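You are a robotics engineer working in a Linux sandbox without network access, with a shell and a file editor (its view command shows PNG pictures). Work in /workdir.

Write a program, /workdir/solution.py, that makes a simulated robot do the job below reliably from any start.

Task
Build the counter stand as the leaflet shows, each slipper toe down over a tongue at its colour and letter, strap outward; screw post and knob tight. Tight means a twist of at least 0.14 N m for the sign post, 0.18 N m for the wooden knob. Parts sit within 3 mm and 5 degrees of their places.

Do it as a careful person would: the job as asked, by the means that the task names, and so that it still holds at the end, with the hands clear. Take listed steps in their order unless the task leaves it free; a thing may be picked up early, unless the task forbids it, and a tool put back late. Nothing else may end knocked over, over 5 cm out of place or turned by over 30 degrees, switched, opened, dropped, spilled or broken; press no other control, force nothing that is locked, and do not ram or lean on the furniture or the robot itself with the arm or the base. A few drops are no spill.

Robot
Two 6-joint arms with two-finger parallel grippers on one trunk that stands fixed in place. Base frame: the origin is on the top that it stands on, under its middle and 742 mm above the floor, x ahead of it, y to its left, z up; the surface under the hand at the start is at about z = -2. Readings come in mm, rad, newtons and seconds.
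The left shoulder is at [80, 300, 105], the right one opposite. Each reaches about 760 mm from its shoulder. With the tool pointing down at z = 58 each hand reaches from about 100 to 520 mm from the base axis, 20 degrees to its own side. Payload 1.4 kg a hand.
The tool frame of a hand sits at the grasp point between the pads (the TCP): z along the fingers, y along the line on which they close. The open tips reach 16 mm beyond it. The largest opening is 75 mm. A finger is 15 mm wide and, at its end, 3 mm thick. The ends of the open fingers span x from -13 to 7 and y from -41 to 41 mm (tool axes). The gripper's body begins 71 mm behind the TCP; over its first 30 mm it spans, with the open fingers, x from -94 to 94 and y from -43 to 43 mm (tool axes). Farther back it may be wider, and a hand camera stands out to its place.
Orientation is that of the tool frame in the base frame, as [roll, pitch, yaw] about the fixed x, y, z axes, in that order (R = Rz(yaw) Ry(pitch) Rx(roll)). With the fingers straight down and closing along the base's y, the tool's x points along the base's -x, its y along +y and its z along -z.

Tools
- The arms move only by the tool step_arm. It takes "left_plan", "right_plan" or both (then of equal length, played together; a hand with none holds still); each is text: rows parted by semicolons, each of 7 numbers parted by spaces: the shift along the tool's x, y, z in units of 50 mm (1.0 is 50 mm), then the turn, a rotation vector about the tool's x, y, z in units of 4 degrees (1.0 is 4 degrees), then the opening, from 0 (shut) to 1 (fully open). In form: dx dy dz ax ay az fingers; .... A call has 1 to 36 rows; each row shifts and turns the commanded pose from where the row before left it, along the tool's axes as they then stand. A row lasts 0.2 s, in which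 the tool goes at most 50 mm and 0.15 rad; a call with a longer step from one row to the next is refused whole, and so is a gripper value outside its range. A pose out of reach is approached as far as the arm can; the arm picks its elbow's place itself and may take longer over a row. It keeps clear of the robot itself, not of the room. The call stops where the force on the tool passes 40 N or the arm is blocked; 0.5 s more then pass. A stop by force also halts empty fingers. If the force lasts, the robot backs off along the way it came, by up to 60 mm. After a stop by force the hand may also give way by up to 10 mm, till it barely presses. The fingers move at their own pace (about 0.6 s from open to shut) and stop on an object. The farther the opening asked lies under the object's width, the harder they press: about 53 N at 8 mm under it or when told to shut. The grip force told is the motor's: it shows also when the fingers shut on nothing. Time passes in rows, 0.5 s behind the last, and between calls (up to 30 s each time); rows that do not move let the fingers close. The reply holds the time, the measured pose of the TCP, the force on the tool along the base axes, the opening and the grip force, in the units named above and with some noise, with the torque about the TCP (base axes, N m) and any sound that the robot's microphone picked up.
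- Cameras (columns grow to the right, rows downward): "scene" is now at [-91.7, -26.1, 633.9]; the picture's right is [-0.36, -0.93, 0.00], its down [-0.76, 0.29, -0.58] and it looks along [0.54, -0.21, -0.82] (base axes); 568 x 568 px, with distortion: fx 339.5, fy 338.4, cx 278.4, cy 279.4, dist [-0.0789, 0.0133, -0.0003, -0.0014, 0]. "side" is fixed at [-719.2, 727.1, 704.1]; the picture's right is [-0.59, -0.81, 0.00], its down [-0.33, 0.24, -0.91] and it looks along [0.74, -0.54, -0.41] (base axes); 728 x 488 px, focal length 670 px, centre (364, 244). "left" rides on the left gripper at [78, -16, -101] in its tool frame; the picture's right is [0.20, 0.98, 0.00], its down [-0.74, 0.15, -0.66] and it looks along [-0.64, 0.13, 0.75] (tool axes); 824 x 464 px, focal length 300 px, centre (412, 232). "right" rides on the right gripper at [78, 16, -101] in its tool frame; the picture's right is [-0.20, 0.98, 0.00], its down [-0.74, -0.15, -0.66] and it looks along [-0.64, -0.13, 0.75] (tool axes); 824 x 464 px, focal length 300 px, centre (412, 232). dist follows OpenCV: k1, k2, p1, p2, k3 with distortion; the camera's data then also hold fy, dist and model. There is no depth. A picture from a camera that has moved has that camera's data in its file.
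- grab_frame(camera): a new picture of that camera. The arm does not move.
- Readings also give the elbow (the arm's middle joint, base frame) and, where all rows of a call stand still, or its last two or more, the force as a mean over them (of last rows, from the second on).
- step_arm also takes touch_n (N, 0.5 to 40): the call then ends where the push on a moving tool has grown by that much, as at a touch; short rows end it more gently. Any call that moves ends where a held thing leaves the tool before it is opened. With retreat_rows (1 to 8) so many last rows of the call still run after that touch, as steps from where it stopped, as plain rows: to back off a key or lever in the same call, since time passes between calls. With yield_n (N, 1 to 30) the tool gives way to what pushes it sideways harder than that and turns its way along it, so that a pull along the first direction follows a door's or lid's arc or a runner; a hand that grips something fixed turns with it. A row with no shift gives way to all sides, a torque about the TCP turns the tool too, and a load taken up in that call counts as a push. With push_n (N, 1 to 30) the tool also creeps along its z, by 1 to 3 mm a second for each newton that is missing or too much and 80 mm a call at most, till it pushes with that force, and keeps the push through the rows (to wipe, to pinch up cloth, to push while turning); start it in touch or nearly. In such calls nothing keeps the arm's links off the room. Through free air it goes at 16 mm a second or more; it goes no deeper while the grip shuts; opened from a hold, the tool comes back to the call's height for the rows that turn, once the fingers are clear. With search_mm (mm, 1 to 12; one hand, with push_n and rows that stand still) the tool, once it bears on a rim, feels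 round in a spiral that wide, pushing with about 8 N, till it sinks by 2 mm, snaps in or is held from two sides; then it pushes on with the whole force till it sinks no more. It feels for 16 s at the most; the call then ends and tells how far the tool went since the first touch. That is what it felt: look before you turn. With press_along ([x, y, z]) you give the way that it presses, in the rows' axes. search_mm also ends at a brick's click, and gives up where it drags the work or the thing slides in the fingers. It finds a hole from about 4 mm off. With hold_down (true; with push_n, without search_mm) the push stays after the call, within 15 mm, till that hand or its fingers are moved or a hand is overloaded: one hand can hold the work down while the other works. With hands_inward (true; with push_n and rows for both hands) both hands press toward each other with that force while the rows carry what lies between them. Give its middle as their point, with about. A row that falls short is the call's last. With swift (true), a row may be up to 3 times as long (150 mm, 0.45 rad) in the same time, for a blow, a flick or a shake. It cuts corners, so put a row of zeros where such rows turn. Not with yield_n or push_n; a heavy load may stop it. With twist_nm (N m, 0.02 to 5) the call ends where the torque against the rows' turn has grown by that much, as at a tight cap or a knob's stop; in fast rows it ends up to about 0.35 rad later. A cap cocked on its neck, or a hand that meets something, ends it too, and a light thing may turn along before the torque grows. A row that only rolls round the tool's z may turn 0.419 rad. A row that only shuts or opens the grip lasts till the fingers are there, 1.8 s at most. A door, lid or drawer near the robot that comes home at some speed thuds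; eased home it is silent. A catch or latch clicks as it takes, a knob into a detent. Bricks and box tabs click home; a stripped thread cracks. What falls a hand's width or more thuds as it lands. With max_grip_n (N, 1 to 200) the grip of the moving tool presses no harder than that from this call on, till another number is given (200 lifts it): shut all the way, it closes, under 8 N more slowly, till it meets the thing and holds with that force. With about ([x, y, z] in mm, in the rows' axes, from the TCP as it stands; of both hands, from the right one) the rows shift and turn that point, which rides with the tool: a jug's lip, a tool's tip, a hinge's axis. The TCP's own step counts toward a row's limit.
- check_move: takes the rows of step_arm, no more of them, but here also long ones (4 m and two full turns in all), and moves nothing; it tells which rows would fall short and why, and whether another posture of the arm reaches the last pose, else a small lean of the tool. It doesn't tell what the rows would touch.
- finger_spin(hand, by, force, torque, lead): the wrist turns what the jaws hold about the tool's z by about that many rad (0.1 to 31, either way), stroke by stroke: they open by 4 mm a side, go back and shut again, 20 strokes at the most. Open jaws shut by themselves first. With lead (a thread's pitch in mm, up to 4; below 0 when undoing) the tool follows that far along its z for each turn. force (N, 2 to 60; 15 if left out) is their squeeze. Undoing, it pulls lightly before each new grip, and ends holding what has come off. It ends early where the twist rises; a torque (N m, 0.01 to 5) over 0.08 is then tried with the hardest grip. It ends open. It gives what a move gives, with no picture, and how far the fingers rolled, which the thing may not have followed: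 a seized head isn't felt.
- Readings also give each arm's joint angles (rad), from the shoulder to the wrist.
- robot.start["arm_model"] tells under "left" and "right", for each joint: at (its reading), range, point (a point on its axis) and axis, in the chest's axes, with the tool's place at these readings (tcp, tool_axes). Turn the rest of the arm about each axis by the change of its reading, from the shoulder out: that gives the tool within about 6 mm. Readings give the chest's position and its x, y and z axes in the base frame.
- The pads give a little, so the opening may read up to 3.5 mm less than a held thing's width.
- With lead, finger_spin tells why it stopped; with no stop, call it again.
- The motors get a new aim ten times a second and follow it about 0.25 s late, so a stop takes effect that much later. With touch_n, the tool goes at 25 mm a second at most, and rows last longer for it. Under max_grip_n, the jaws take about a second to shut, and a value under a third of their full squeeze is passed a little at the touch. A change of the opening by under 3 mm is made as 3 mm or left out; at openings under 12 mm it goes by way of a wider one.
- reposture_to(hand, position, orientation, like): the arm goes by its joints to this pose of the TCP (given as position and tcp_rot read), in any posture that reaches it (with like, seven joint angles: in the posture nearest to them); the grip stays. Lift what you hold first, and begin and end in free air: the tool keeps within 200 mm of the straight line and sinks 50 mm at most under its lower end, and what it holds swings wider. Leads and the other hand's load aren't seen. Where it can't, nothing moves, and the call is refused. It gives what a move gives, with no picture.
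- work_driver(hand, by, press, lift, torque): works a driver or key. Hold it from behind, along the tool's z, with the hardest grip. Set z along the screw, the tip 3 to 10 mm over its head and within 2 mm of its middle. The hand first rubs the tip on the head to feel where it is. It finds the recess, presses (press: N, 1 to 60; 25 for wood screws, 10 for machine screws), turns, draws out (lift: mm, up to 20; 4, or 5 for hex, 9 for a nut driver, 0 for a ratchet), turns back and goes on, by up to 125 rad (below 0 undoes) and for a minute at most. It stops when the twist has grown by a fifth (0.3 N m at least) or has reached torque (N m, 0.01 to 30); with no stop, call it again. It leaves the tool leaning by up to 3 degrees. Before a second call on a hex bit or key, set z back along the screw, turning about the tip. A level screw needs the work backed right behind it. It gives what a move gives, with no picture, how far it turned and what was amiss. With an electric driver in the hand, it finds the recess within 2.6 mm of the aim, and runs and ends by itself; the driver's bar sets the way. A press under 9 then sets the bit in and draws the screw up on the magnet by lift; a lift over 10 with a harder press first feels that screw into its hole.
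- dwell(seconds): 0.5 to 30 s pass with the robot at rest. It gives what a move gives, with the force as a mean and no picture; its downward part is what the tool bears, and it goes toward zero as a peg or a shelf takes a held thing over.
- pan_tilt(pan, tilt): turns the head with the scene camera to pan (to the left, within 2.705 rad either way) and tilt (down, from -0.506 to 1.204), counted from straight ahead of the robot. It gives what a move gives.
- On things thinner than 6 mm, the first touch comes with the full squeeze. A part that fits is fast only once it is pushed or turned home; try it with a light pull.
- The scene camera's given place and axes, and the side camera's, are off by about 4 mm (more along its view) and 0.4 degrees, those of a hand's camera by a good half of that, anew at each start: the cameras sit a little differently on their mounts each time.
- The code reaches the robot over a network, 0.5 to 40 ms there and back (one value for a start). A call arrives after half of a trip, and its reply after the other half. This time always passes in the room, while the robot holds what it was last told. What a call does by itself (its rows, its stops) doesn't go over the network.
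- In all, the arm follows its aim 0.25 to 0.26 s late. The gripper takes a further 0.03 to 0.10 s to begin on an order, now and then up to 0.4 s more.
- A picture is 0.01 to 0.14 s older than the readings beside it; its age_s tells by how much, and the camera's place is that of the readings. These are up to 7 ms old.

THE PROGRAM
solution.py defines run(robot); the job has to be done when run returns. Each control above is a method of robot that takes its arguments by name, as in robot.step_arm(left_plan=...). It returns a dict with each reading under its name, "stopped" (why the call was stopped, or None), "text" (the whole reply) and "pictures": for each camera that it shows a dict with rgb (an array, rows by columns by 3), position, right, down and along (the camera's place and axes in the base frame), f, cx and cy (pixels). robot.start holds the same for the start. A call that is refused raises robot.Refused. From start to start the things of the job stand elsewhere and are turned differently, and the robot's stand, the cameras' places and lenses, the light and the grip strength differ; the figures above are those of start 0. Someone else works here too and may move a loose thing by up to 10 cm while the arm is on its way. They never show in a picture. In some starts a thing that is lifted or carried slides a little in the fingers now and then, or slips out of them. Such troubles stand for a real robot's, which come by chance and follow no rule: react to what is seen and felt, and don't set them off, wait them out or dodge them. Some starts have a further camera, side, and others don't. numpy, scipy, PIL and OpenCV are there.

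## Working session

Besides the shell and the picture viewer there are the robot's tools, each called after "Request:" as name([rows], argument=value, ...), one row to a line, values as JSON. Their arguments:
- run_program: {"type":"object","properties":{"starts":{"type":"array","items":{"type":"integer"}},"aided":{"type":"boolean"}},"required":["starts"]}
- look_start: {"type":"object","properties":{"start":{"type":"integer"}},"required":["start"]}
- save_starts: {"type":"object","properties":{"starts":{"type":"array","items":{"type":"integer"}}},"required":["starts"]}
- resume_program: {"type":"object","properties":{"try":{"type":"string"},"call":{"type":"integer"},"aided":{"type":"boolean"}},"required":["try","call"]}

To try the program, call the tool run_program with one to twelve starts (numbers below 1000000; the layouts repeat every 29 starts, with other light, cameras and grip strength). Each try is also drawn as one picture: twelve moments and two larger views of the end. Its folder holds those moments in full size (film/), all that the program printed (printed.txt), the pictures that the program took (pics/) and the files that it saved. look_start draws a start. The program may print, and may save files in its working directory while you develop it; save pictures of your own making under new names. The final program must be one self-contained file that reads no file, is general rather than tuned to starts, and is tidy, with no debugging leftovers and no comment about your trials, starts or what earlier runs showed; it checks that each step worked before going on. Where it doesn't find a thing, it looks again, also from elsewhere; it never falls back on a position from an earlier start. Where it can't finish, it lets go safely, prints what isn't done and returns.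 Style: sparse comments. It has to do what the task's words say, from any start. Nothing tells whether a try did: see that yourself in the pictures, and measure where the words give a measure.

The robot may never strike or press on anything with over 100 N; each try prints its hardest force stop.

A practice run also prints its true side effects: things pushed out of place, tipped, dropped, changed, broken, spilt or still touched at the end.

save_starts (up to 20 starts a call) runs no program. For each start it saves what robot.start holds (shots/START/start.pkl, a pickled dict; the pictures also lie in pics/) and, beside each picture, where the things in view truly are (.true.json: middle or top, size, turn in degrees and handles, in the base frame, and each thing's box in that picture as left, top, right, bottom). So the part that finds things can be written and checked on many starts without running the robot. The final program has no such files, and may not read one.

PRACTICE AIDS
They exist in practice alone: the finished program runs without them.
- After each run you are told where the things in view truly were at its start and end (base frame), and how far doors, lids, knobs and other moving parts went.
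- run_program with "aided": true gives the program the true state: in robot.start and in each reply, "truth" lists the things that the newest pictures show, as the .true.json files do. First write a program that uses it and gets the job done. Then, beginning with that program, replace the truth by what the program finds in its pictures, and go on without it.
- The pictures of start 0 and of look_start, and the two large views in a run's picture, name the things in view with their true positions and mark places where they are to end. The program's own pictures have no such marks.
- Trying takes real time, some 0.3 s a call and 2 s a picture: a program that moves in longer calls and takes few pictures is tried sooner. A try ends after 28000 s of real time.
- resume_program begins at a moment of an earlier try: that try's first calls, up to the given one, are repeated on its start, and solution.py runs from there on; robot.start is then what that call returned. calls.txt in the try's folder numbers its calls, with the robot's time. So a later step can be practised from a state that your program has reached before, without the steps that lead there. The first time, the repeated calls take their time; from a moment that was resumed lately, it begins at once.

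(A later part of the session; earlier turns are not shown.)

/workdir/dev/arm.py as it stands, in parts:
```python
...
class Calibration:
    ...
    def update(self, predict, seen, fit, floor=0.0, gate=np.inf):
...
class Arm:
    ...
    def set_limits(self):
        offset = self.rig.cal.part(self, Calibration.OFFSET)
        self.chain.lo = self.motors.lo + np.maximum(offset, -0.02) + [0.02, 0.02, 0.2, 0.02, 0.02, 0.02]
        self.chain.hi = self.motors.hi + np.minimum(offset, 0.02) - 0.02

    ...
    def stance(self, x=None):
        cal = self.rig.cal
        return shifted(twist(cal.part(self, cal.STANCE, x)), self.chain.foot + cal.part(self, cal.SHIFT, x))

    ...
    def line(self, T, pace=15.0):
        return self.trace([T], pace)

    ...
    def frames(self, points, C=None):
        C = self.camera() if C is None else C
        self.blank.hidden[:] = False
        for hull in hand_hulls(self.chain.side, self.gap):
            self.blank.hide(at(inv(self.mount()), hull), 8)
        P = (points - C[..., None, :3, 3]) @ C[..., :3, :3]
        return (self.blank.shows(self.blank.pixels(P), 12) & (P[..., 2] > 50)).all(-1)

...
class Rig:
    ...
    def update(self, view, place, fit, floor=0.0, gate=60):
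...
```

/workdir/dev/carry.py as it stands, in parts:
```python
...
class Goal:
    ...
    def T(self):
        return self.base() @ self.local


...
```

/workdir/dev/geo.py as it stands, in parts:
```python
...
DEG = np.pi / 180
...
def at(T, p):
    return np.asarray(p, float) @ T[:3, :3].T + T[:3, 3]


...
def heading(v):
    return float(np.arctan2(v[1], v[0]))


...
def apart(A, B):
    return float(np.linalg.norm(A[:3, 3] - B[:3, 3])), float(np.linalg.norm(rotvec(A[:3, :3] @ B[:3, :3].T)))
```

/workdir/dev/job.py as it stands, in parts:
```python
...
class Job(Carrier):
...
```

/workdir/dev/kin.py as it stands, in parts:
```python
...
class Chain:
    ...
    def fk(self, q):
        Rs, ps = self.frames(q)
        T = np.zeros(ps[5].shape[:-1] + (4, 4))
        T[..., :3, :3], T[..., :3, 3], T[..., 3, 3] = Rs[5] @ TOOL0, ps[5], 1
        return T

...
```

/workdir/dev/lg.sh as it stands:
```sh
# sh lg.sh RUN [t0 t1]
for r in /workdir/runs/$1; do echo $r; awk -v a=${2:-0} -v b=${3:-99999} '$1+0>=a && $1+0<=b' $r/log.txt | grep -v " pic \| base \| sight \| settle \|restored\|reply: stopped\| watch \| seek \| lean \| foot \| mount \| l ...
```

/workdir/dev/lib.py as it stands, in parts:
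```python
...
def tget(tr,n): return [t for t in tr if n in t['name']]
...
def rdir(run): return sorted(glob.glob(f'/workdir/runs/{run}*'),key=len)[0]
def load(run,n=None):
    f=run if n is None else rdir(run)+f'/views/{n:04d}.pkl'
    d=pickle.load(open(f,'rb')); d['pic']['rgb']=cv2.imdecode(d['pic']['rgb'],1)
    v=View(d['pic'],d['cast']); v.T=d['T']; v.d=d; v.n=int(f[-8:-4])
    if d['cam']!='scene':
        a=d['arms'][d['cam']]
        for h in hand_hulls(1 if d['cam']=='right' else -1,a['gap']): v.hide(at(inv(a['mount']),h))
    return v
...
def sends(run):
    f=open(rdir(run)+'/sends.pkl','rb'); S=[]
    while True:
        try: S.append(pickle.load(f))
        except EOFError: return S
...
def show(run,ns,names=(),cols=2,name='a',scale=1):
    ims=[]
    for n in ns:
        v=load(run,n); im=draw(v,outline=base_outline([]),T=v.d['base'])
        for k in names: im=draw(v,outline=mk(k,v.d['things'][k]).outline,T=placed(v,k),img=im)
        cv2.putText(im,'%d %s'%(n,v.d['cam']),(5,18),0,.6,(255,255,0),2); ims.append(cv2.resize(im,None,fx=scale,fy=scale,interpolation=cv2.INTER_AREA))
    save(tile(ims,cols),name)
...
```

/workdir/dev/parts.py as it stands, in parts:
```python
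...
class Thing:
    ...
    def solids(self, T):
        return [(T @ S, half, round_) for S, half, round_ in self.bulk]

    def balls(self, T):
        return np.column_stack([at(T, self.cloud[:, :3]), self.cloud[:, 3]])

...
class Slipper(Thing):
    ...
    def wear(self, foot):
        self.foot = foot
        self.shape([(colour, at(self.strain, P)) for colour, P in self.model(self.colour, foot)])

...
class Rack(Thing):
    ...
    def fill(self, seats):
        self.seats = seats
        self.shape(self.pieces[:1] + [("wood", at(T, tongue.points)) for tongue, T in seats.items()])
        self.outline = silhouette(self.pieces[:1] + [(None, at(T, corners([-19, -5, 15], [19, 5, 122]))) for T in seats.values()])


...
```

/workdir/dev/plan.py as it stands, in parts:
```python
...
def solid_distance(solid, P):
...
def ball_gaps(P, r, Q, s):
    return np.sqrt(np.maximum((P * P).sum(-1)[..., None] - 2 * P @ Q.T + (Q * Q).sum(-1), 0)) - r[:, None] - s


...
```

```bash
cd /workdir/dev; cat > q.py <<'E'
from lib import *
import sys
for run in sys.argv[1:]:
    last=None; out=[]
    for f in sorted(glob.glob(rdir(run)+'/views/*.pkl')):
        d=pickle.load(open(f,'rb'))
        if not any(w in d['tag'] for w in ('post','sign','knob')) or not d['truth']: continue
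        b=tget(d['truth'],'base')
        if b: by=b[0]['yaw']
        s=tuple((t['name'][-4:],round(t['centre'][2],1),round(t['yaw'])) for t in tget(d['truth'],'post')+tget(d['truth'],'knob') if t['centre'][2]>140)
        if s!=last and s: out.append('%s b%d %s'%(f[-8:-4],by,' '.join('%s z%g y%d'%t for t in s)))
        last=s
    print(run,' | '.join(out))
print(tget(d['truth'],'knob'))
E
python3 q.py 028_start4 028_start34 028_start39 028_start51 026_start2 026_start6 026_start9
```

```text
028_start4 0634 b-92 post z174 y-63 | 0637 b-92 post z167 y-63 | 0642 b-92 post z152 y-64 | 0655 b-92 post z151 y164 | 0775 b-92 post z147 y-64 | 1023 b-93 post z147 y-65 | 1381 b-94 post z147 y-65 knob z305 y171 | 1384 b-94 post z147 y-65 knob z296 y171 | 1392 b-94 post z147 y-65 knob z283 y172 | 1407 b-94 post z147 y-64 knob z282 y82 | 1542 b-94 post z147 y-66 knob z275 y127 | 1566 b-94 post z147 y-66 knob z275 y126
028_start34 0595 b-4 post z172 y-32 | 0598 b-4 post z160 y-32 | 0603 b-4 post z150 y-32 | 0611 b-4 post z149 y-140 | 0692 b-4 post z145 y-33
028_start39 0666 b7 post z176 y-21 | 0669 b7 post z166 y-21 | 0678 b7 post z165 y-22 | 0692 b7 post z150 y-21 | 0705 b7 post z150 y-125 | 0769 b7 post z145 y-21 | 0860 b7 post z145 y-21 knob z301 y86 | 0863 b7 post z145 y-21 knob z292 y86 | 0869 b7 post z145 y-21 knob z281 y85 | 0882 b7 post z145 y-3 knob z281 y36 | 1014 b7 post z145 y-21 knob z274 y41 | 1102 b-5 post z145 y-34 knob z274 y21 | 1114 b-7 post z145 y-35 knob z274 y19 | 1122 b-7 post z145 y-35 knob z274 y20
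028_start51 0629 b-82 post z172 y-64 | 0632 b-82 post z166 y-65 | 0646 b-82 post z152 y-67 | 0659 b-82 post z152 y-175 | 0783 b-82 post z147 y-64 | 0835 b-82 post z147 y-65 | 0922 b-82 post z147 y-65 knob z307 y-7 | 0925 b-82 post z147 y-65 knob z294 y-7 | 0931 b-82 post z147 y-65 knob z283 y-8 | 0944 b-82 post z147 y-40 knob z283 y-62 | 1073 b-82 post z147 y-64 knob z275 y-55 | 1203 b-83 post z147 y-65 knob z275 y-65 | 1227 b-83 post z147 y-66 knob z275 y-67
026_start2 0581 b-87 post z178 y-35 | 0584 b-87 post z170 y-35 | 0590 b-87 post z169 y-36 | 0596 b-87 post z170 y-35 | 0602 b-87 post z169 y-36 | 0611 b-87 post z170 y-35 | 0619 b-87 post z168 y-36 | 0633 b-87 post z169 y-36 | 0640 b-87 post z167 y-38 | 0645 b-87 post z155 y-38 | 0658 b-87 post z154 y-110 | 0714 b-87 post z150 y-38 | 0899 b-87 post z150 y-38 knob z308 y-79 | 0902 b-87 post z150 y-38 knob z296 y-79 | 0907 b-87 post z150 y-38 knob z286 y-78 | 0920 b-87 post z150 y-29 knob z285 y-163 | 1004 b-87 post z150 y-38 knob z278 y-93
026_start6 0646 b-90 post z183 y-74 | 0649 b-90 post z174 y-74 | 0657 b-90 post z158 y-75 | 0670 b-90 post z158 y-112 | 0730 b-90 post z153 y-72 | 0815 b-90 post z153 y-72 knob z312 y133 | 0818 b-90 post z153 y-72 knob z299 y134 | 0823 b-90 post z153 y-72 knob z289 y134 | 0834 b-90 post z153 y-47 knob z289 y72 | 0870 b-90 post z153 y-47 knob z288 y83 | 0986 b-90 post z153 y-75 knob z282 y103
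026_start9 0569 b-6 post z185 y8 | 0572 b-6 post z172 y9 | 0580 b-6 post z159 y8 | 0593 b-6 post z159 y-16 | 0653 b-6 post z154 y9 | 0706 b-6 post z154 y9 knob z312 y-147 | 0709 b-6 post z154 y9 knob z299 y-147 | 0715 b-6 post z154 y9 knob z290 y-146 | 0726 b-6 post z154 y31 knob z289 y153 | 0824 b-6 post z154 y9 knob z282 y-167
[{'name': 'wooden knob', 'centre': [400.0, 150.0, 282.0], 'size': [32.0, 32.0, 28.0], 'yaw': -167.0, 'tilt': 0, 'foot_top_z': [268.0, 296.0]}]
```

```bash
cd /workdir/dev; cat > q.py <<'E'
from lib import *
import sys,re
for run in sys.argv[1:]:
    S=sends(run); line=''
    for i,s in enumerate(S):
        if 'twist_nm' in s['o']:
            ch=Chain(s['arm']); a=apart(ch.fk(s['r0']),ch.fk(s['reading']))[1]/DEG; tot=sum(apart(ch.fk(x),ch.fk(y))[1] for x,y in zip(s['aims'],s['aims'][1:]))/DEG
            m=re.search(r'row (\d+)',s['stop'] or '')
            if s['stop']: line+=' [%d lim%.2f row%s/%d %d/%d° M0 %.2f]'%(s['n'],s['o']['twist_nm'],m and m.group(1),len(s['aims']),a,tot,S[i-1]['M'][2])
            else: line+=' %.2f'%s['M'][2]
    print(run,line[:1500])
print([s['text'] for s in S if 'twist_nm' in s['o'] and s['stop']][0])
E
python3 q.py 026_start2 026_start6 026_start9 026_start18 028_start51; ls ../runs/026_start2 | grep -v "^cp"
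```

```text
026_start2  0.02 0.00 0.07 0.02 0.03 0.07 0.02 0.05 0.03 0.07 [702 lim0.18 row14/19 95/122° M0 -0.02] [706 lim0.30 row10/18 10/24° M0 -0.07] [710 lim0.18 row3/15 0/19° M0 0.01] 0.05 0.10 0.08 0.03 0.07 0.09 0.09 0.09 0.13 0.09 0.06 0.07 0.04 0.08 0.10 0.04 0.04 [992 lim0.21 row7/18 40/116° M0 -0.02] [996 lim0.26 row13/18 16/24° M0 0.00] [1000 lim0.21 row3/15 1/19° M0 -0.06]
026_start6  0.08 0.01 0.06 0.08 -0.04 0.08 0.05 0.05 0.02 0.05 0.07 [718 lim0.18 row12/18 80/117° M0 0.06] [722 lim0.30 row3/18 1/23° M0 -0.08] [726 lim0.18 row3/15 1/18° M0 0.00] 0.01 0.10 [846 lim0.21 row3/18 7/116° M0 0.02] 0.13 0.09 [858 lim0.21 row3/18 6/116° M0 -0.08] -0.09 [866 lim0.21 row16/15 18/18° M0 -0.02] 0.08 0.05 0.05 0.10 0.09 0.09 [902 lim0.21 row3/18 7/116° M0 0.04] 0.09 0.00 [914 lim0.21 row3/18 8/116° M0 -0.06] 0.11 0.06 [926 lim0.21 row3/18 8/117° M0 -0.07] 0.06 0.05 0.10 0.03 0.06 0.02 [954 lim0.21 row3/18 10/116° M0 -0.02] 0.06 0.11 0.01 0.08 [974 lim0.21 row14/18 98/117° M0 -0.06] 0.35 [982 lim0.21 row4/15 2/19° M0 0.10]
026_start9  0.04 0.09 0.11 0.00 0.05 0.12 0.09 0.01 0.06 0.04 -0.01 [641 lim0.18 row12/18 79/116° M0 -0.04] 0.45 [649 lim0.18 row4/15 0/19° M0 -0.07] 0.07 0.10 0.07 0.06 0.01 0.02 0.07 0.08 0.07 0.03 0.05 -0.01 0.07 0.06 -0.03 0.04 0.08 [800 lim0.21 row9/18 54/116° M0 -0.01] 0.25 0.36 [812 lim0.21 row3/18 1/117° M0 -0.08] [816 lim0.26 row4/17 3/23° M0 -0.14] [820 lim0.21 row6/14 5/18° M0 -0.09]
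026_start18  0.06 0.05 0.03 0.07 0.04 0.04 0.07 -0.01 0.09 0.06 [854 lim0.18 row9/19 59/121° M0 -0.10] [858 lim0.30 row4/17 5/23° M0 0.04] [862 lim0.18 row3/14 1/18° M0 -0.01] 0.06 0.07 0.07 0.07 0.05 0.04 0.05 0.08 0.06 0.10 0.06 0.04 0.01 -0.01 0.04 0.04 0.11 0.06 [1074 lim0.21 row4/18 21/110° M0 0.06] [1078 lim0.26 row6/18 7/24° M0 0.00] [1082 lim0.21 row5/15 5/19° M0 0.07] [1111 lim0.21 row3/18 1/110° M0 -0.08] [1115 lim0.26 row6/17 7/24° M0 0.12] [1119 lim0.21 row4/15 4/19° M0 0.05] [1149 lim0.21 row2/18 1/110° M0 -0.03] [1153 lim0.26 row4/18 4/24° M0 0.07] [1157 lim0.21 row3/15 0/19° M0 -0.02]
028_start51  0.03 0.03 0.08 0.07 0.03 0.07 0.07 0.02 0.05 0.12 0.15 0.30 0.23 0.29 0.27 [723 lim0.70 row9/13 26/38° M0 -0.07] [727 lim0.70 row7/18 34/116° M0 -0.06] [731 lim0.70 row12/18 69/116° M0 -0.10] [735 lim0.70 row11/18 70/116° M0 0.01] [739 lim0.70 row4/18 16/116° M0 -0.22] 0.25 [747 lim0.70 row4/13 8/38° M0 -0.14] 0.33 [755 lim0.70 row4/13 8/38° M0 -0.01] [759 lim0.70 row4/18 15/116° M0 -0.08] [763 lim0.70 row7/18 35/116° M0 -0.05] [767 lim0.70 row10/18 55/116° M0 -0.04] 0.28 [775 lim0.70 row4/13 7/38° M0 -0.04] [779 lim0.70 row4/18 15/115° M0 -0.03] 0.20 0.24 [799 lim0.70 row4/13 8/38° M0 -0.16] [803 lim0.70 row4/18 15/116° M0 -0.01] [807 lim0.70 row4/18 15/116° M0 -0.06] [811 lim0.70 row4/18 16/116° M0 -0.02] [815 lim0.70 row18/18 117/116° M0 0.07] 0.29 [823 lim0.70 row4/13 6/37° M0 -0.16] 0.29 0.27 0.12 0.03 0.08 0.10 0.07 0.11 0.08 0.12 0.09 0.08 0.09 0.09 0.13 0.06 0.08 0.10 0.09 0.21 0.20 0.21 0.06 [1036 lim0.70 row4/18 20/116° M0 -0.12] [1041 lim0.70 row11/18 72/117° M0 0.08] [1045 lim0.70 row3/18 12/116° M0 -0.04] [1049 lim0.70 row9/18 55/116° M0 0.04] [1053 lim0.70 row6/18 25/116° M0 -0.06] [1057 lim0.70 row7/18 42/117° M0 -0.07] [1061 lim0.70 row8/18 50/117°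 M0 -0.15] [1065 lim0.70 row8/18 50/117° M0 -0.07] [1069 lim0.70 row11/18 70/116° M0 -0.08] 0.23 0.20 0.18 0.34 0.20 0.23 [1105 lim0.70 row7/13 21/37° M0 -0.06] [1109 lim0.70 row3/18 12/116° M0 -0.09] [1113 lim0.70 row3/18 12/117° M0 -0.06] [1117 lim0.70 row3/18 11/117° M0 -0.04] [1121 lim0.70 row5/18 24/116° M0 -0.
time_s: 1327.5
left_position: [306.0, 132.7, 192.7]
left_tcp_rot: [-3.098, 0.778, 1.785]
left_contact_force: [1.7, -0.2, 1.4]
left_torque: [-0.06, -0.09, -0.14]
left_finger_gap: 23.8
left_finger_force: 56.0
left_joint angles: [0.337, -0.192, 0.0, 1.824, 1.077, 0.902, -0.885]
left_elbow: [31.1, 310.0, 363.9]
right_position: [151.2, -528.4, 358.3]
right_tcp_rot: [-3.096, 1.03, 2.009]
right_contact_force: [0.8, 1.2, -0.7]
right_torque: [-0.03, 0.0, 0.0]
right_finger_gap: 42.8
right_finger_force: 0.0
right_joint angles: [-1.185, -0.513, 0.0, 1.503, 1.122, 1.573, -0.026]
right_elbow: [19.0, -198.9, 334.9]
left joints allow a turn about the tool's z of: [1.047, -3.142]
chest position: [-0.0, -0.1, 104.9]
chest axes: [[1.0, 0.0, 0.0], [0.0, 1.0, 0.0], [0.0, 0.0, 1.0]]
head pan, tilt: [0.136, 0.85]
stopped in row 9 (left hand): the torque grew by the amount asked; the commanded pose is now the measured one
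calls.txt
film
film.png
log.txt
pics
printed.txt
sends.pkl
solution.py
views
```

```bash
cd /workdir/dev; awk '/def screw/,/def thread_sign/' ../runs/026_start6/solution.py | tail -28; sh lg.sh 028_start34 1016 1072 | grep -v TRUE; sh lg.sh 028_start34 1321 1380 | grep -v TRUE
```

```text
        def stroke(length, pace, limit):
            self.swing(arm, A, G, hi)
            arm.learn()
            arm.grip(200, 2)
            if abs(arm.gap - thing.widths[0]) > 6:
                raise Trouble("the fingers miss the %s" % thing.name)
            stop, reached = self.swing(arm, A, G, max(hi - length, lo), pace, twist_nm=limit)
            note("stroke", turns, limit, stop and stop[:60], (hi - reached) / DEG, arm.gap, arm.torque, arm.force)
            arm.jaws(gap)
            return "torque" in (stop or ""), hi - reached

        turns, tight = 0.0, False
        while not tight and turns < 10:
            A = self.stand(z=max(home, start - 1.25 * turns))
            stopped, angle = stroke(np.pi, 0.135, torque)
            turns += max(angle, 1) / (2 * np.pi)
            if stopped:
                stroke(25 * DEG, 0.03, firm)
                tight = stroke(20 * DEG, 0.03, torque)[0]
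        self.swing(arm, A, G, entry)
        self.withdraw(arm, way)
        rig.cal.shake_base(2)
        self.mount(thing, self.stand(z=home))
        if not tight or at(inv(self.stand()), thing.T[:3, 3])[2] > home + 2.5:
            raise Trouble("the %s does not get tight" % thing.name)

    def thread_sign(self, sign, post):
/workdir/runs/028_start34
1016.0 CHECKPOINT 577 the post cpu 71
1017.1 TAKE post left grasp 113 [0.0 0.0 174.0] [0.35 -0.61 -0.71] 25 cost 2.96 0.00
1033.5 closed 23.80 25 58.10 [-1.7 0.3 -0.7] [-2.6 0.5 -0.4 0.1 -0.5 -0.4]
1053.2 feel 1 4
1060.2 seat 0 [-3.8 0.4 -6.3] [4.0 -1.6 1.5]
1060.2 seated? [-2.1 -0.5 -4.7]
1067.7 CHECKPOINT 606 
1067.7 TROUBLE out of the left arm's reach
1071.5 SCREW left [-0.71 0.00 -0.71] -0.71 -144.00 -252.00 -198.00 5.08
/workdir/runs/028_start34
1321.9 CHECKPOINT 695 the sign cpu 74
1323.0 TAKE sign right grasp 324 [40.0 0.0 34.0] [-0.34 0.00 -0.94] 20 cost 4.52 0.00
1343.9 closed 19.20 20 57.70 [2.3 1.0 -2.4] [1.2 0.7 -1.0 -0.1 -0.1 0.0]
1345.6 PASS sign to left 20 [-40.0 0.0 34.0] [0.98 0.00 -0.17] 20 3.83 5.40
1345.6    reply: heard thud
1354.3 right stopped in row 34 the held thing left the tool
1354.3 CHECKPOINT 710 
1354.3 TROUBLE the sign slipped out of the fingers
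1361.8 sign text 0.26 0.22
1366.5 CHECKPOINT 720 
1366.5 TROUBLE neither hand can take the sign
1372.7 sign text 0.26 0.34
1377.2 CHECKPOINT 728 
1377.2 TROUBLE neither hand can take the sign
```

View /workdir/runs/028_start34/film.png

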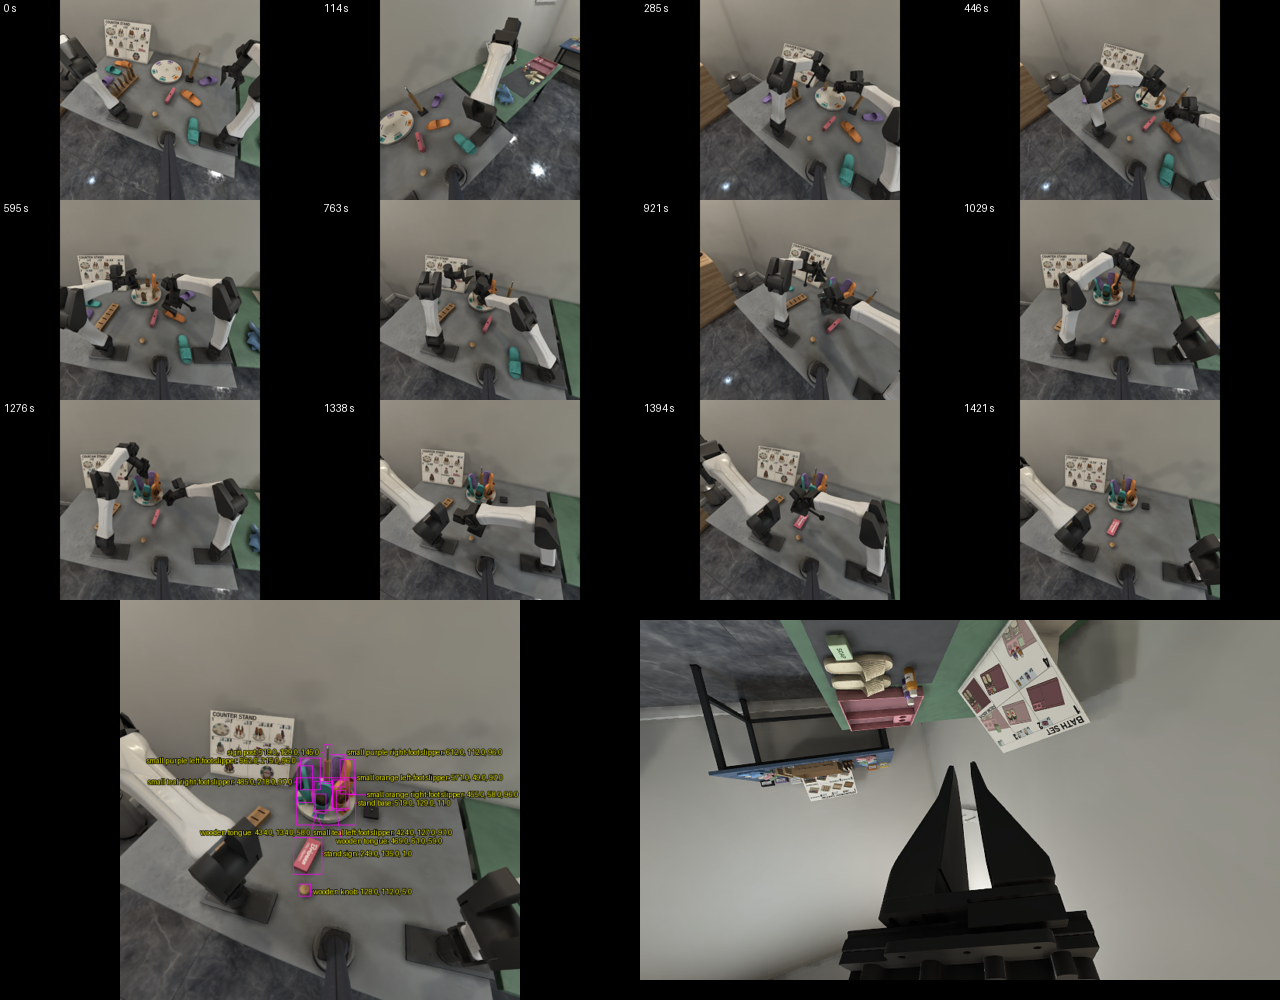

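```bash
cd /workdir/dev; cat >> lib.py <<'E'
def cpload(run,n): return pickle.load(open(rdir(run)+f'/cp{n}.pkl','rb'))
def rigat(run,n):
    d=cpload(run,n); st=pickle.load(open('/workdir/shots/0/start.pkl','rb'))
    class R: start=st; Refused=KeyError
    rig=Rig(R); vars(rig.cal).update(d['cal']); vars(rig).update(d['rig'])
    for a,s in zip(rig.arms,d['arms']): vars(a.drive).update(s.pop('drive')); vars(a).update(s); a.set_limits(); a.chain.stance=a.stance()
    for k,s in d['things'].items():
        kind,hand=s.pop('kind'),s.pop('hand'); t=rig.things[k]; seats=s.pop('seats'); s.pop('misses',0); vars(t).update(s)
        if kind=='Slipper': t.wear(t.foot)
        if kind=='Rack': t.fill({rig.things[n]:T for n,T in seats.items()})
        if hand: t.hand=rig.arms[hand=='right']; t.hand.held=t
    job=Job(rig); job.tongues,job.slippers=({k:rig.things[n] for k,n in d.items()} for d in getattr(rig,'jobstate',({},{})))
    return rig,job
E
cat > q.py <<'E'
from lib import *
for run,n in (('028_start34',710),('027_start20',299)):
    rig,job=rigat(run,n); s=rig.things['sign']; a=rig.arms[1]
    print(run,'sign at',at(s.T,s.middle),'axes',s.T[:3,0],s.T[:3,2],'tool',a.T[:3,3],a.T[:3,2],'gap',a.gap,a.squeeze,'src',s.source[:3,3])
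    B=s.balls(s.T)
    print(' other arm',ball_gaps(B[:,:3],B[:,3],*rig.arms[0].balls()).min(), {k:round(min((solid_distance(x,B[:,:3])-B[:,3]).min() for x in g)) for k,g in rig.solids().items() if k in('post','mast','base','knob')})
E
python3 q.py; sh lg.sh 028_start44 696 800 | grep -v TRUE;  sh lg.sh 028_start20 440 800 | grep -v TRUE
```

```text
028_start34 sign at [225.98 136.79 142.93] axes [0.71 0.18 0.68] [-0.23 -0.85  0.47] tool [250.8  135.48 175.03] [-0.02  0.74 -0.67] gap 0.0 43.8 src [281.8   47.47  -9.13]
 other arm 152.0283246442342 {'mast': 143, 'base': 182, 'post': 226, 'knob': 86}
027_start20 sign at [ 556.73 -284.5   117.5 ] axes [0.7  0.69 0.17] [-0.18 -0.07  0.98] tool [ 582.46 -257.32  133.51] [ 0.59  0.49 -0.64] gap 0.0 40.3 src [ 563.62 -265.52   -6.77]
 other arm 302.6529221349514 {'mast': 531, 'base': 136, 'post': 118, 'knob': 374}
/workdir/runs/028_start44
 696.6 CHECKPOINT 396 the slipper at purple L cpu 54
 697.9 DRAG purple slipper 1 right 63.27 [-80.5 -25.7 -0.0] [0.30 0.45 -0.84] [607.2 -198.0 -5.4] [555.1 -210.7 -5.4] -1.46 -0.83
 725.9 MOVED purple slipper 1 [42.9 -44.3 1.2]
 768.2 DESYNC left [2.3 -26.2 41.3 -28.7 -11.9 2.0] 4.76 0.01
/workdir/runs/028_start20
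 441.2 TAKE tongue 6 left grasp 11 [0.0 0.0 103.0] [0.87 0.00 -0.50] 4 cost 1.34 0.00
 463.5 TAKE tongue 6 left grasp 34 [0.0 0.0 103.0] [-0.77 0.00 -0.64] 4 cost 0.80 0.00
 476.9 closed 0.00 4 39.20 [-1.8 1.1 -1.7] [-1.1 1.0 0.5 -0.1 -0.2 0.0]
 481.2 TAKE tongue 6 left grasp 65 [0.0 0.0 93.0] [0.00 -0.64 -0.77] 36 cost 1.23 0.00
 502.4 TAKE tongue 6 right grasp 82 [0.0 0.0 93.0] [0.00 0.64 -0.77] 36 cost 1.48 0.00
 515.8 TAKE tongue 6 left grasp 135 [0.0 0.0 72.0] [-0.64 0.00 -0.77] 4 cost 1.25 0.00
 535.4 closed 0.00 4 40.40 [-3.4 0.6 -1.9] [-1.6 0.7 0.1 -0.1 -0.0 0.1]
 539.6 TAKE tongue 6 right grasp 19 [0.0 0.0 103.0] [0.34 0.00 -0.94] 4 cost 1.35 0.00
 557.3 TAKE tongue 6 right grasp 67 [0.0 0.0 93.0] [0.00 -0.50 -0.87] 36 cost 1.36 0.00
 579.0 TAKE tongue 6 right grasp 189 [0.0 0.0 64.0] [0.00 0.64 -0.77] 36 cost 1.52 0.00
 600.3 TAKE tongue 6 left grasp 82 [0.0 0.0 93.0] [0.00 0.64 -0.77] 36 cost 1.52 0.00
 615.0 CHECKPOINT 358 
 622.5 TAKE tongue 6 left grasp 189 [0.0 0.0 64.0] [0.00 0.64 -0.77] 36 cost 1.41 0.00
 638.2 TAKE tongue 6 left grasp 11 [0.0 0.0 103.0] [0.87 0.00 -0.50] 4 cost 1.72 0.00
 654.0 TAKE tongue 6 left grasp 118 [0.0 0.0 72.0] [0.64 0.00 -0.77] 4 cost 1.84 0.00
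 669.0 TAKE tongue 6 left grasp 82 [0.0 0.0 93.0] [0.00 0.64 -0.77] 36 cost 1.96 0.00
 681.4 TAKE tongue 6 right grasp 82 [0.0 0.0 93.0] [0.00 0.64 -0.77] 36 cost 2.25 0.00
 708.4 TAKE tongue 6 right grasp 28 [0.0 0.0 103.0] [-0.34 0.00 -0.94] 4 cost 1.38 0.00
 717.7 closed 3.00 4 52.30 [-2.1 -0.7 -3.5] [-2.1 -0.6 -1.3 0.1 -0.3 -0.0]
 731.0 feel 1 4
 744.8 slot 0 [0.1 0.0 -10.6]
 750.4 MOUNTED tongue 6 [-0.1 0.2 -1.7 -0.2 -0.0 0.3]
 751.8 CHECKPOINT 447 making room round the stand cpu 81
 753.1 TAKE sign right grasp 162 [0.0 0.0 34.0] [0.77 0.00 -0.64] 20 cost 3.32 0.00
 766.5 closed 19.50 20 52.30 [-1.8 2.1 -3.2] [-2.1 1.9 -1.6 -0.2 -0.1 0.1]
 768.2 PUT DOWN sign [314.6 -431.6 -5.5] 0 4.09
 793.1 CHECKPOINT 467 the slipper at orange L cpu 89
 794.8 TAKE orange slipper 2 right grasp 241 [0.4 42.0 18.9] [0.00 -0.50 -0.87] 64.00 cost 5.79 0.00
```

```bash
cd /workdir/dev; awk '$1>=436 && $1<=503' ../runs/028_start20/log.txt | grep -v "seek [ptosk]\| base \|TRUE" | cut -c1-130 | sed 's/the tongue at.*//' | head -50; grep -n "lean" ../runs/028_start20/log.txt | head -8 | cut -c1-120
```

```text
 441.2   pic 255 right 
 441.2   seek rack 0.47/0.80 0.40/0.81
 441.2 lean tongue 6 0.75 0.00 0.00 [0.0 0.8 -0.1 -3.5 0.0 0.0]
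 441.2 TAKE tongue 6 left grasp 11 [0.0 0.0 103.0] [0.87 0.00 -0.50] 4 cost 1.34 0.00
 454.6   pic 261 scene 
 454.6   seek rack 0.82/0.90 0.76/0.97 0.04/0.14 0.03/0.12
 454.6   pic 262 left 
 454.6   sight tongue 6 left False 81 0.25 14 [-0.8 4.4 1.0 -0.0 -0.0 -0.1 0.1] 470.32
 456.5   pic 264 scene 
 456.5   seek rack 0.82/0.90 0.76/0.97 0.04/0.13 0.03/0.12
 463.5   pic 267 left 
 463.5   seek rack 0.54/0.70 0.58/0.90 0.02/0.06 0.03/0.08
 463.5 lean tongue 6 0.00 0.00 0.00 [-0.0 -0.5 0.0 -3.0 0.0 -0.0]
 463.5 TAKE tongue 6 left grasp 34 [0.0 0.0 103.0] [-0.77 0.00 -0.64] 4 cost 0.80 0.00
 471.0   pic 271 scene 
 471.0   seek rack 0.83/0.91 0.77/0.98 0.03/0.11 0.02/0.10
 471.0   pic 272 left 
 471.0   sight tongue 6 left False 29 0.19 13 [-0.3 2.5 0.1 -0.0 -0.0 0.2 -0.0] 2.06
 476.9 closed 0.00 4 39.20 [-1.8 1.1 -1.7] [-1.1 1.0 0.5 -0.1 -0.2 0.0]
 481.2   pic 279 scene 
 481.2   seek rack 0.83/0.91 0.77/0.98 0.04/0.13 0.03/0.13
 481.2 TAKE tongue 6 left grasp 65 [0.0 0.0 93.0] [0.00 -0.64 -0.77] 36 cost 1.23 0.00
 487.9   pic 283 scene 
 487.9   seek rack
 487.9   pic 284 left 
 487.9   sight tongue 6 left False 45 0.19 12 [1.6 0.1 -0.8 -0.0 0.1 -0.0 -0.1] 4.40
 489.5   pic 286 scene 
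 489.5   seek rack
 502.4   pic 291 right 
 502.4   seek rack 0.51/0.75 0.43/0.69 0.37/0.68 0.27/0.60
 502.4 lean tongue 6 0.01 0.00 0.00 [-0.0 -0.6 0.0 -2.9 -0.0 0.0]
 502.4 TAKE tongue 6 right grasp 82 [0.0 0.0 93.0] [0.00 0.64 -0.77] 36 cost 1.48 0.00
74: 122.1 lean tongue 1 0.93 0.72 0.09 [0.0 -0.3 -0.0 -2.9 0.0 -0.1]
75: 122.1 lean tongue 2 0.01 0.68 0.95 [0.0 0.4 -0.0 3.0 0.0 -0.1]
76: 122.1 lean tongue 3 0.00 0.65 0.95 [-0.1 0.6 -0.0 3.1 -0.0 -0.1]
77: 122.1 lean tongue 4 0.96 0.88 0.00 [0.1 -0.0 0.0 -2.8 0.0 0.1]
78: 122.1 lean tongue 5 0.96 0.78 0.00 [-0.1 -0.3 -0.1 -3.1 -0.0 0.1]
79: 122.1 lean tongue 6 0.10 0.77 0.95 [0.2 0.6 0.1 2.9 0.1 0.2]
394: 441.2 lean tongue 6 0.75 0.00 0.00 [0.0 0.8 -0.1 -3.5 0.0 0.0]
424: 463.5 lean tongue 6 0.00 0.00 0.00 [-0.0 -0.5 0.0 -3.0 0.0 -0.0]
```

```bash
cd /workdir/dev; sh lg.sh 028_start20 885 1140 | grep -v TRUE | head -70
```

```text
/workdir/runs/028_start20
 885.1 CHECKPOINT 521 the slipper at orange R cpu 95
 886.2 TAKE orange slipper 1 right grasp 139 [0.4 -16.0 18.9] [0.00 -0.50 -0.87] 57.00 cost 5.06 0.00
 900.2 closed 48.00 57.00 5.60 [-0.3 0.7 -1.6] [-0.2 0.9 -1.5 0.0 0.2 -0.4]
 903.9 PASS orange slipper 1 to left 508 [15.8 -56.8 9.2] [-0.98 0.17 0.00] 18.40 4.25 5.77
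 934.5 closed 18.30 18.40 6.30 [1.4 -0.8 -3.5] [-3.3 -1.1 -0.4 -0.3 -0.7 0.2]
 951.8    reply: left hand out of reach, approached as far as the arm can row 27 (row 27: the arm would meet the other arm; short by 4.0 mm and 0.017 
 951.8    reply: the left forearm leant on something, up to 8 N 
 957.9    reply: the left forearm leant on something, up to 7 N 
 958.7 left out of reach
 958.7 CHECKPOINT 561 
 958.7 TROUBLE the left arm was stopped on its way
 961.0    reply: the left wrist leant on something, up to 11 N 
 962.8 DESYNC left [25.4 -13.7 -21.0 -34.5 1.8 -7.9] 12.87 0.03
 962.8    reply: the left forearm leant on something, up to 4 N 
 963.5    reply: left hand out of reach, approached as far as the arm can row 9 (row 9: the arm would meet the other arm; short by 4.0 mm and 0.0 rad)
 963.5    reply: the left forearm leant on something, up to 6 N 
 966.1    reply: the left forearm leant on something, up to 6 N 
 966.9 left out of reach
 966.9    reply: left hand out of reach, approached as far as the arm can row 15 (row 15: the arm would meet the other arm; short by 3.0 mm and 0.0 ra
 966.9    reply: the left forearm leant on something, up to 6 N 
 970.7    reply: the left forearm leant on something, up to 5 N 
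 971.4 left out of reach
 971.4 threading [-11.4 -93.5 -14.9] [0.4 -0.6 -1.3]
 971.4 threaded [-16.8 -95.1 -10.9]
 971.4    reply: the left forearm leant on something, up to 7 N 
 974.8    reply: the left forearm leant on something, up to 13 N 
 977.5 DESYNC left [47.0 -40.0 92.7 -129.8 -9.1 2.6] 22.08 0.07
 977.5    reply: the left forearm leant on something, up to 10 N 
 978.3    reply: left hand out of reach, approached as far as the arm can row 12 (row 12: the arm would meet the other arm; short by 7.0 mm and 0.0 ra
 978.3    reply: the left forearm leant on something, up to 13 N 
 981.5    reply: the left forearm leant on something, up to 9 N 
 982.2 left out of reach
 982.2 threading [-11.5 -55.6 -27.3] [0.0 1.2 -1.4]
 982.2 threaded [-13.8 -56.0 -25.7]
 984.0    reply: left hand out of reach, approached as far as the arm can row 6 (row 6: the arm would meet the other arm; short by 4.0 mm and 0.017 ra
 984.0    reply: the left forearm leant on something, up to 11 N 
 985.7    reply: the left forearm leant on something, up to 6 N 
 986.5 left out of reach
 986.5    reply: the left forearm leant on something, up to 7 N 
 994.3 threading [-12.8 -34.6 -26.4] [1.6 1.6 2.1]
 994.3 threaded [-15.6 -35.2 -24.9]
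 996.7    reply: the left forearm leant on something, up to 7 N 
1000.0 DESYNC left [55.4 -31.5 -34.3 55.7 -23.8 8.8] 27.40 0.04
1000.0    reply: the left forearm leant on something, up to 5 N 
1000.8    reply: left hand out of reach, approached as far as the arm can row 13 (row 13: the arm would meet the other arm; short by 3.0 mm and 0.0 ra
1000.8    reply: the left forearm leant on something, up to 7 N 
1004.2    reply: the left forearm leant on something, up to 6 N 
1004.9 left out of reach
1004.9 threading [-15.3 -76.4 -25.6] [1.1 -1.6 0.6]
1004.9 threaded [-18.8 -77.3 -23.1]
1007.5    reply: left hand out of reach, approached as far as the arm can row 7 (row 7: the arm would meet the other arm; short by 3.0 mm and 0.017 ra
1007.5    reply: the left forearm leant on something, up to 13 N 
1009.5    reply: the left forearm leant on something, up to 9 N 
1010.2 left out of reach
1010.2    reply: left hand out of reach, approached as far as the arm can row 11 (row 11: the arm would meet the other arm; short by 3.0 mm and 0.0 ra
1010.2    reply: the left forearm leant on something, up to 7 N 
1013.3    reply: the left forearm leant on something, up to 7 N 
1014.0 left out of reach
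1014.0 threading [-13.6 -52.6 -31.5] [-0.4 3.4 -1.2]
1014.0 threaded [-15.3 -52.6 -31.0]
1015.6 CHECKPOINT 611 
1015.6 TROUBLE the orange slipper 1 does not go over its tongue
1015.6    reply: the left wrist leant on something, up to 5 N 
1018.0 PUT DOWN orange slipper 1 [460.2 153.4 25.4] 4 6.45
1044.8 TAKE orange slipper 1 left grasp 506 [15.0 -59.5 9.2] [-0.94 0.34 0.00] 18.40 cost 1.41 0.00
1057.8 closed 15.00 18.40 4.20 [-0.3 -1.8 -2.8] [1.1 -1.0 -0.8 0.1 0.2 -0.1]
1072.9    reply: the left wrist leant on something, up to 7 N 
1075.2 DESYNC left [22.0 7.6 -28.8 7.1 -20.8 -10.4] 9.31 0.02
1075.9    reply: the left forearm leant on something, up to 10 N 
```

```bash
cd /workdir/dev; cat plan.py; cat > q.py <<'E'
from lib import *
rig,job=rigat('028_start20',561)
L,R=rig.arms
print(L.q,R.q,L.T[:3,3],R.T[:3,3])
for a in rig.arms: print(a.name,np.array(a.chain.frames(a.q)[1]))
g=ball_gaps(*L.balls(),*R.balls()); i,j=np.unravel_index(g.argmin(),g.shape); print(g.min(),i,j,L.balls()[0][i],R.balls()[0][j])
E
python3 q.py; awk '$1>=934 && $1<=952' ../runs/028_start20/log.txt | grep "watch\|bring"
```

```text
# Collision model and path search. The arm is a set of balls; things are boxes and upright drums.

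def balls(a, b, r, n, r2=None):
    return np.column_stack([np.linspace(a, b, n), np.linspace(r, r if r2 is None else r2, n)])


def box(T, half):
    return T, np.array(half, float), False


def drum(T, radius, z0, z1):
    return T @ pose(p=[0, 0, (z0 + z1) / 2]), np.array([radius, radius, (z1 - z0) / 2]), True


def solid_distance(solid, P):
    T, half, round_ = solid
    d = np.abs((P - T[:3, 3]) @ T[:3, :3])
    if round_:
        d = np.stack([np.hypot(d[..., 0], d[..., 1]) - half[0], d[..., 2] - half[2]], -1)
    else:
        d = d - half
    out = np.maximum(d, 0)
    return np.sqrt((out * out).sum(-1)) + np.minimum(d.max(-1), 0)


def ball_gaps(P, r, Q, s):
    return np.sqrt(np.maximum((P * P).sum(-1)[..., None] - 2 * P @ Q.T + (Q * Q).sum(-1), 0)) - r[:, None] - s


def ray_entry(solid, eye, D, grow):
    """Share of each ray eye + t D at which it enters the solid, or infinity."""
    T, half, round_ = solid
    o, d, half = (eye - T[:3, 3]) @ T[:3, :3], D @ T[:3, :3] + 1e-9, half + grow
    ends = np.sort([(-half - o) / d, (half - o) / d], 0)
    first, last = ends[0].max(1), ends[1].min(1)
    if round_:
        a, b = (d[:, :2] ** 2).sum(1), d[:, :2] @ o[:2]
        root = np.sqrt(np.maximum(b * b - a * (o[:2] @ o[:2] - half[0] ** 2), 0))
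        first, last = np.maximum(first, (-b - root) / a), np.minimum(last, (root - b) / a)
    return np.where((first < last) & (last > 0), first, np.inf)


ARM_BALLS = {
    1: balls([0, 0, -220], [0, 0, 0], 45, 6, 55),
    2: np.vstack([balls([-200, 0, 0], [-170, 0, 0], 50, 2), balls([-130, 0, 0], [0, 0, 0], 38, 5, 42)]),
    3: np.array([[-35, 0, 35, 34], [0, 0, 65, 42], [0, 0, 0, 38]], float),
}


PALM_BALLS = np.vstack([balls([-44, 0, -140], [-44, 0, -108], 36, 2), balls([-24, -30, -84], [-24, 30, -84], 20, 3),
                        balls([-64, -30, -84], [-64, 30, -84], 20, 3), balls([0, 0, -112], [55, 0, -104], 12, 4, 20),
                        [[82, -12, -105, 24], [82, 12, -105, 24]]])
FINGER_BALLS = np.vstack([balls([4, 1.5, 12], [2, 3, -10], 4.5, 4, 6), balls([-7, 1.5, 10], [-21, 3, -11], 4.5, 4, 6),
                          balls([-1, 5, -22], [-5, 10, -58], 9, 3, 15), balls([-25, 5, -22], [-58, 10, -66], 9, 4, 17),
                          [[-25, 10, -52, 14]]])


def hand_balls(gap, trim=0.0):
    finger = FINGER_BALLS + [0, gap / 2, 0, -trim]
    return np.vstack([PALM_BALLS, finger, finger * [1, -1, 1, 1]])


def arm_balls(chain, q, hand):
    Rs, ps = chain.frames(q)
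    parts = [(Rs[j], ps[j], b) for j, b in ARM_BALLS.items()] + [(Rs[5] @ TOOL0, ps[5], hand)]
    P = np.concatenate([b[:, :3] @ np.swapaxes(R, -1, -2) + p[..., None, :] for R, p, b in parts], -2)
    return P, np.concatenate([b[:, 3] for _, _, b in parts])


def wary(r):
    """The radii of an arm's balls toward the other arm, from whose wrist the robot keeps well away."""
    return r + 20 * (np.arange(len(r)) == 14)


class Space:
    """What one arm, with what it holds, has to keep clear of."""

    def __init__(self, chain, hand, solids, other, floor):
        self.chain, self.hand, self.solids, self.other, self.floor = chain, hand, solids, other, floor
        self.column = drum(pose(p=chain.foot), 70, -20, 150)
        self.middles = np.array([s[0][:3, 3] for s in solids])
        self.sizes = np.array([[np.linalg.norm(s[1])] for s in solids])

    def gaps(self, q, cap=60.0):
        """For each posture, each ball's distance to the nearest thing, followed by its height over the table."""
        P, r = arm_balls(self.chain, np.atleast_2d(q), self.hand)
        d = np.full(P.shape[:2], float(cap))
        flat, radii, best = P.reshape(-1, 3), np.tile(r, len(P)), d.reshape(-1)
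        lo, hi = (flat - radii[:, None]).min(0) - cap, (flat + radii[:, None]).max(0) + cap
        for k in np.flatnonzero(((self.middles + self.sizes > lo) & (self.middles - self.sizes < hi)).all(1)):
            off = flat - self.middles[k]
            near = np.flatnonzero(np.einsum("ij,ij->i", off, off) < (self.sizes[k] + radii + cap) ** 2)
            if len(near):
                best[near] = np.minimum(best[near], solid_distance(self.solids[k], flat[near]) - radii[near])
        n = len(self.hand)
        own = (np.linalg.norm(P[:, -n:, None] - P[:, None, :5], axis=-1) - r[:5]).min(2)
        d[:, -n:] = np.minimum(d[:, -n:], np.minimum(own, solid_distance(self.column, P[:, -n:])) - r[-n:])
        if self.other is not None:
            d = np.minimum(d, ball_gaps(P, wary(r), *self.other).min(2) - 6)
        return np.hstack([d, P[..., 2] - self.floor - r])

    def clearance(self, q, cap=60.0):
        return self.gaps(q, cap).min(1)

    def free(self, a, b, margin, ends):
        q = np.linspace(a, b, int(travel(a, b) / 9) + 2)
        need = np.repeat([margin, 2.5 * margin], len(ends[0][1]) // 2)
        for end, has in ends:
            need = np.minimum(need, has - 1 + 0.12 * travel(q, end)[:, None])
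        return all((self.gaps(q[k::4], margin + 1) >= need[k::4]).all() for k in range(min(4, len(q))))

    def path(self, a, b, margin, rounds=500):
        ends = [(q, self.gaps(q)[0]) for q in (a, b)]
        if self.free(a, b, margin, ends):
            return [a, b]
        rng = np.random.default_rng(0)
        trees = [([a], [-1]), ([b], [-1])]
        lo = np.maximum(np.minimum(a, b) - [0.7, 0.9, 0.9, 1.0, 0.7, 0.7], self.chain.lo + 0.03)
        hi = np.minimum(np.maximum(a, b) + [0.7, 0.3, 0.7, 0.7, 0.7, 0.7], self.chain.hi - 0.03)

        def grow(tree, goal, steps):
            nodes, parents = tree
            k = int(np.argmin(travel(np.array(nodes), goal)))
            for _ in range(steps):
                far = travel(nodes[k], goal)
                q = nodes[k] + (goal - nodes[k]) * min(1, 90 / max(far, 1e-6))
                if self.chain.ik(self.chain.fk(q))[1] < 0 or not self.free(nodes[k], q, margin, ends):
                    break
                nodes.append(q)
                parents.append(k)
                k = len(nodes) - 1
                if far <= 90:
                    return k, True
            return k, False

        def branch(tree, k):
            return [] if k < 0 else branch(tree, tree[1][k]) + [tree[0][k]]

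        for i in range(rounds):
            one, two = trees[i % 2], trees[1 - i % 2]
            k, _ = grow(one, rng.uniform(lo, hi), 3)
            m, met = grow(two, one[0][k], 40)
            if met:
                way = branch(one, k) + branch(two, m)[::-1]
                return self.shorten(way[::-1] if i % 2 else way, margin, ends)
        return None

    def shorten(self, way, margin, ends):
        out, i = [way[0]], 0
        while i < len(way) - 1:
            i = next((j for j in range(len(way) - 1, i + 1, -1) if self.free(way[i], way[j], margin, ends)), i + 1)
            out.append(way[i])
        return out


def travel(a, b):
    return np.linalg.norm((a - b) * [480, 450, 380, 240, 180, 110], axis=-1)
[-1.41  0.39  1.39  0.02  0.66 -0.1 ] [-1.2 -0.5  1.5  1.2 -0.   0. ] [ 246.91 -240.48  273.35] [ 145.98 -520.32  340.7 ]
left [[  61.9   280.18  105.58]
 [  75.33  182.29  350.39]
 [ 116.79  -66.3   360.73]
 [ 128.9  -137.46  344.42]
 [ 128.9  -137.46  344.42]
 [ 246.91 -240.48  273.35]]
right [[  68.75 -318.63  103.34]
 [  22.32 -200.59  334.87]
 [  84.77 -363.11  517.38]
 [ 106.53 -418.92  473.94]
 [ 106.53 -418.92  473.94]
 [ 145.98 -520.32  340.7 ]]
7.3801496675419 14 6 [ 130.52 -151.71  407.82] [  24.15 -205.88  409.66]
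 945.4 bring orange slipper 1 left 0.58
```

```bash
cd /workdir/dev; sh lg.sh 028_start20 385 442 | grep -v TRUE;  awk '$1>=418 && $1<=441' ../runs/028_start20/log.txt | grep "sight\|pic\|seek rack" | tail -12| cut -c1-120; cat > q.py <<'E'
from lib import *
show('028_start20',[255,262,267,291],['rack','tongue 6'],scale=.75)
for n in (255,267):
    v=load('028_start20',n); print([t['centre'] for t in tget(v.d['truth'],'tongue')], v.d['things']['tongue 6']['T'][:3,3], v.d['things']['rack']['T'][:3,3],heading(v.d['things']['rack']['T'][:3,0]))
E
python3 q.py
```

```text
/workdir/runs/028_start20
 393.9 closed 3.00 4 51.50 [0.2 -1.0 -1.2] [0.09 0.52 -0.63 -0.17 -0.07 0.20]
 399.9 DESYNC right [-5.0 -3.9 26.1 -2.1 13.1 -0.9] 4.38 0.01
 409.9 feel 0 4
 418.9 slot 0 [-1.9 0.6 -16.1]
 423.7 MOUNTED tongue 5 [-0.01 0.00 0.05 -0.08 0.07 -0.22]
 423.7 CHECKPOINT 247 the tongue at teal L cpu 35
 425.2 MOVED rack [110.1 -22.6 0.1]
 441.2 TAKE tongue 6 left grasp 11 [0.0 0.0 103.0] [0.87 0.00 -0.50] 4 cost 1.34 0.00
 423.7   pic 246 left the tongue at orange R
 423.7   pic 247 right the tongue at orange R
 423.7   sight tongue 5 left True 86 0.93 21 [-0.04 -0.01 0.11 -0.09 0.15 -0.34 -0.05] 0.52
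 423.7   sight tongue 5 right False 0 0.00 6 [0.00 0.00 0.00 0.00 0.00 0.00 0.00] 0.52
 425.2   pic 249 scene the tongue at teal L
 425.2   seek rack 0.49/0.92 0.40/0.90 0.03/0.08 0.08/0.31
[[338.0, -151.0, 63.0], [298.0, -285.0, 63.0], [358.0, -230.0, 63.0], [260.0, -128.0, 63.0], [220.0, -265.0, 63.0], [474.0, -28.0, 62.0]] [403.79 -29.01  -1.42] [502.83 -46.48  -6.51] 1.3983477172857104
[[338.0, -151.0, 63.0], [298.0, -285.0, 63.0], [358.0, -230.0, 63.0], [260.0, -128.0, 63.0], [220.0, -265.0, 63.0], [474.0, -28.0, 62.0]] [479.72 -40.73  -1.89] [380.38 -23.86  -6.84] -1.738973467000963
```

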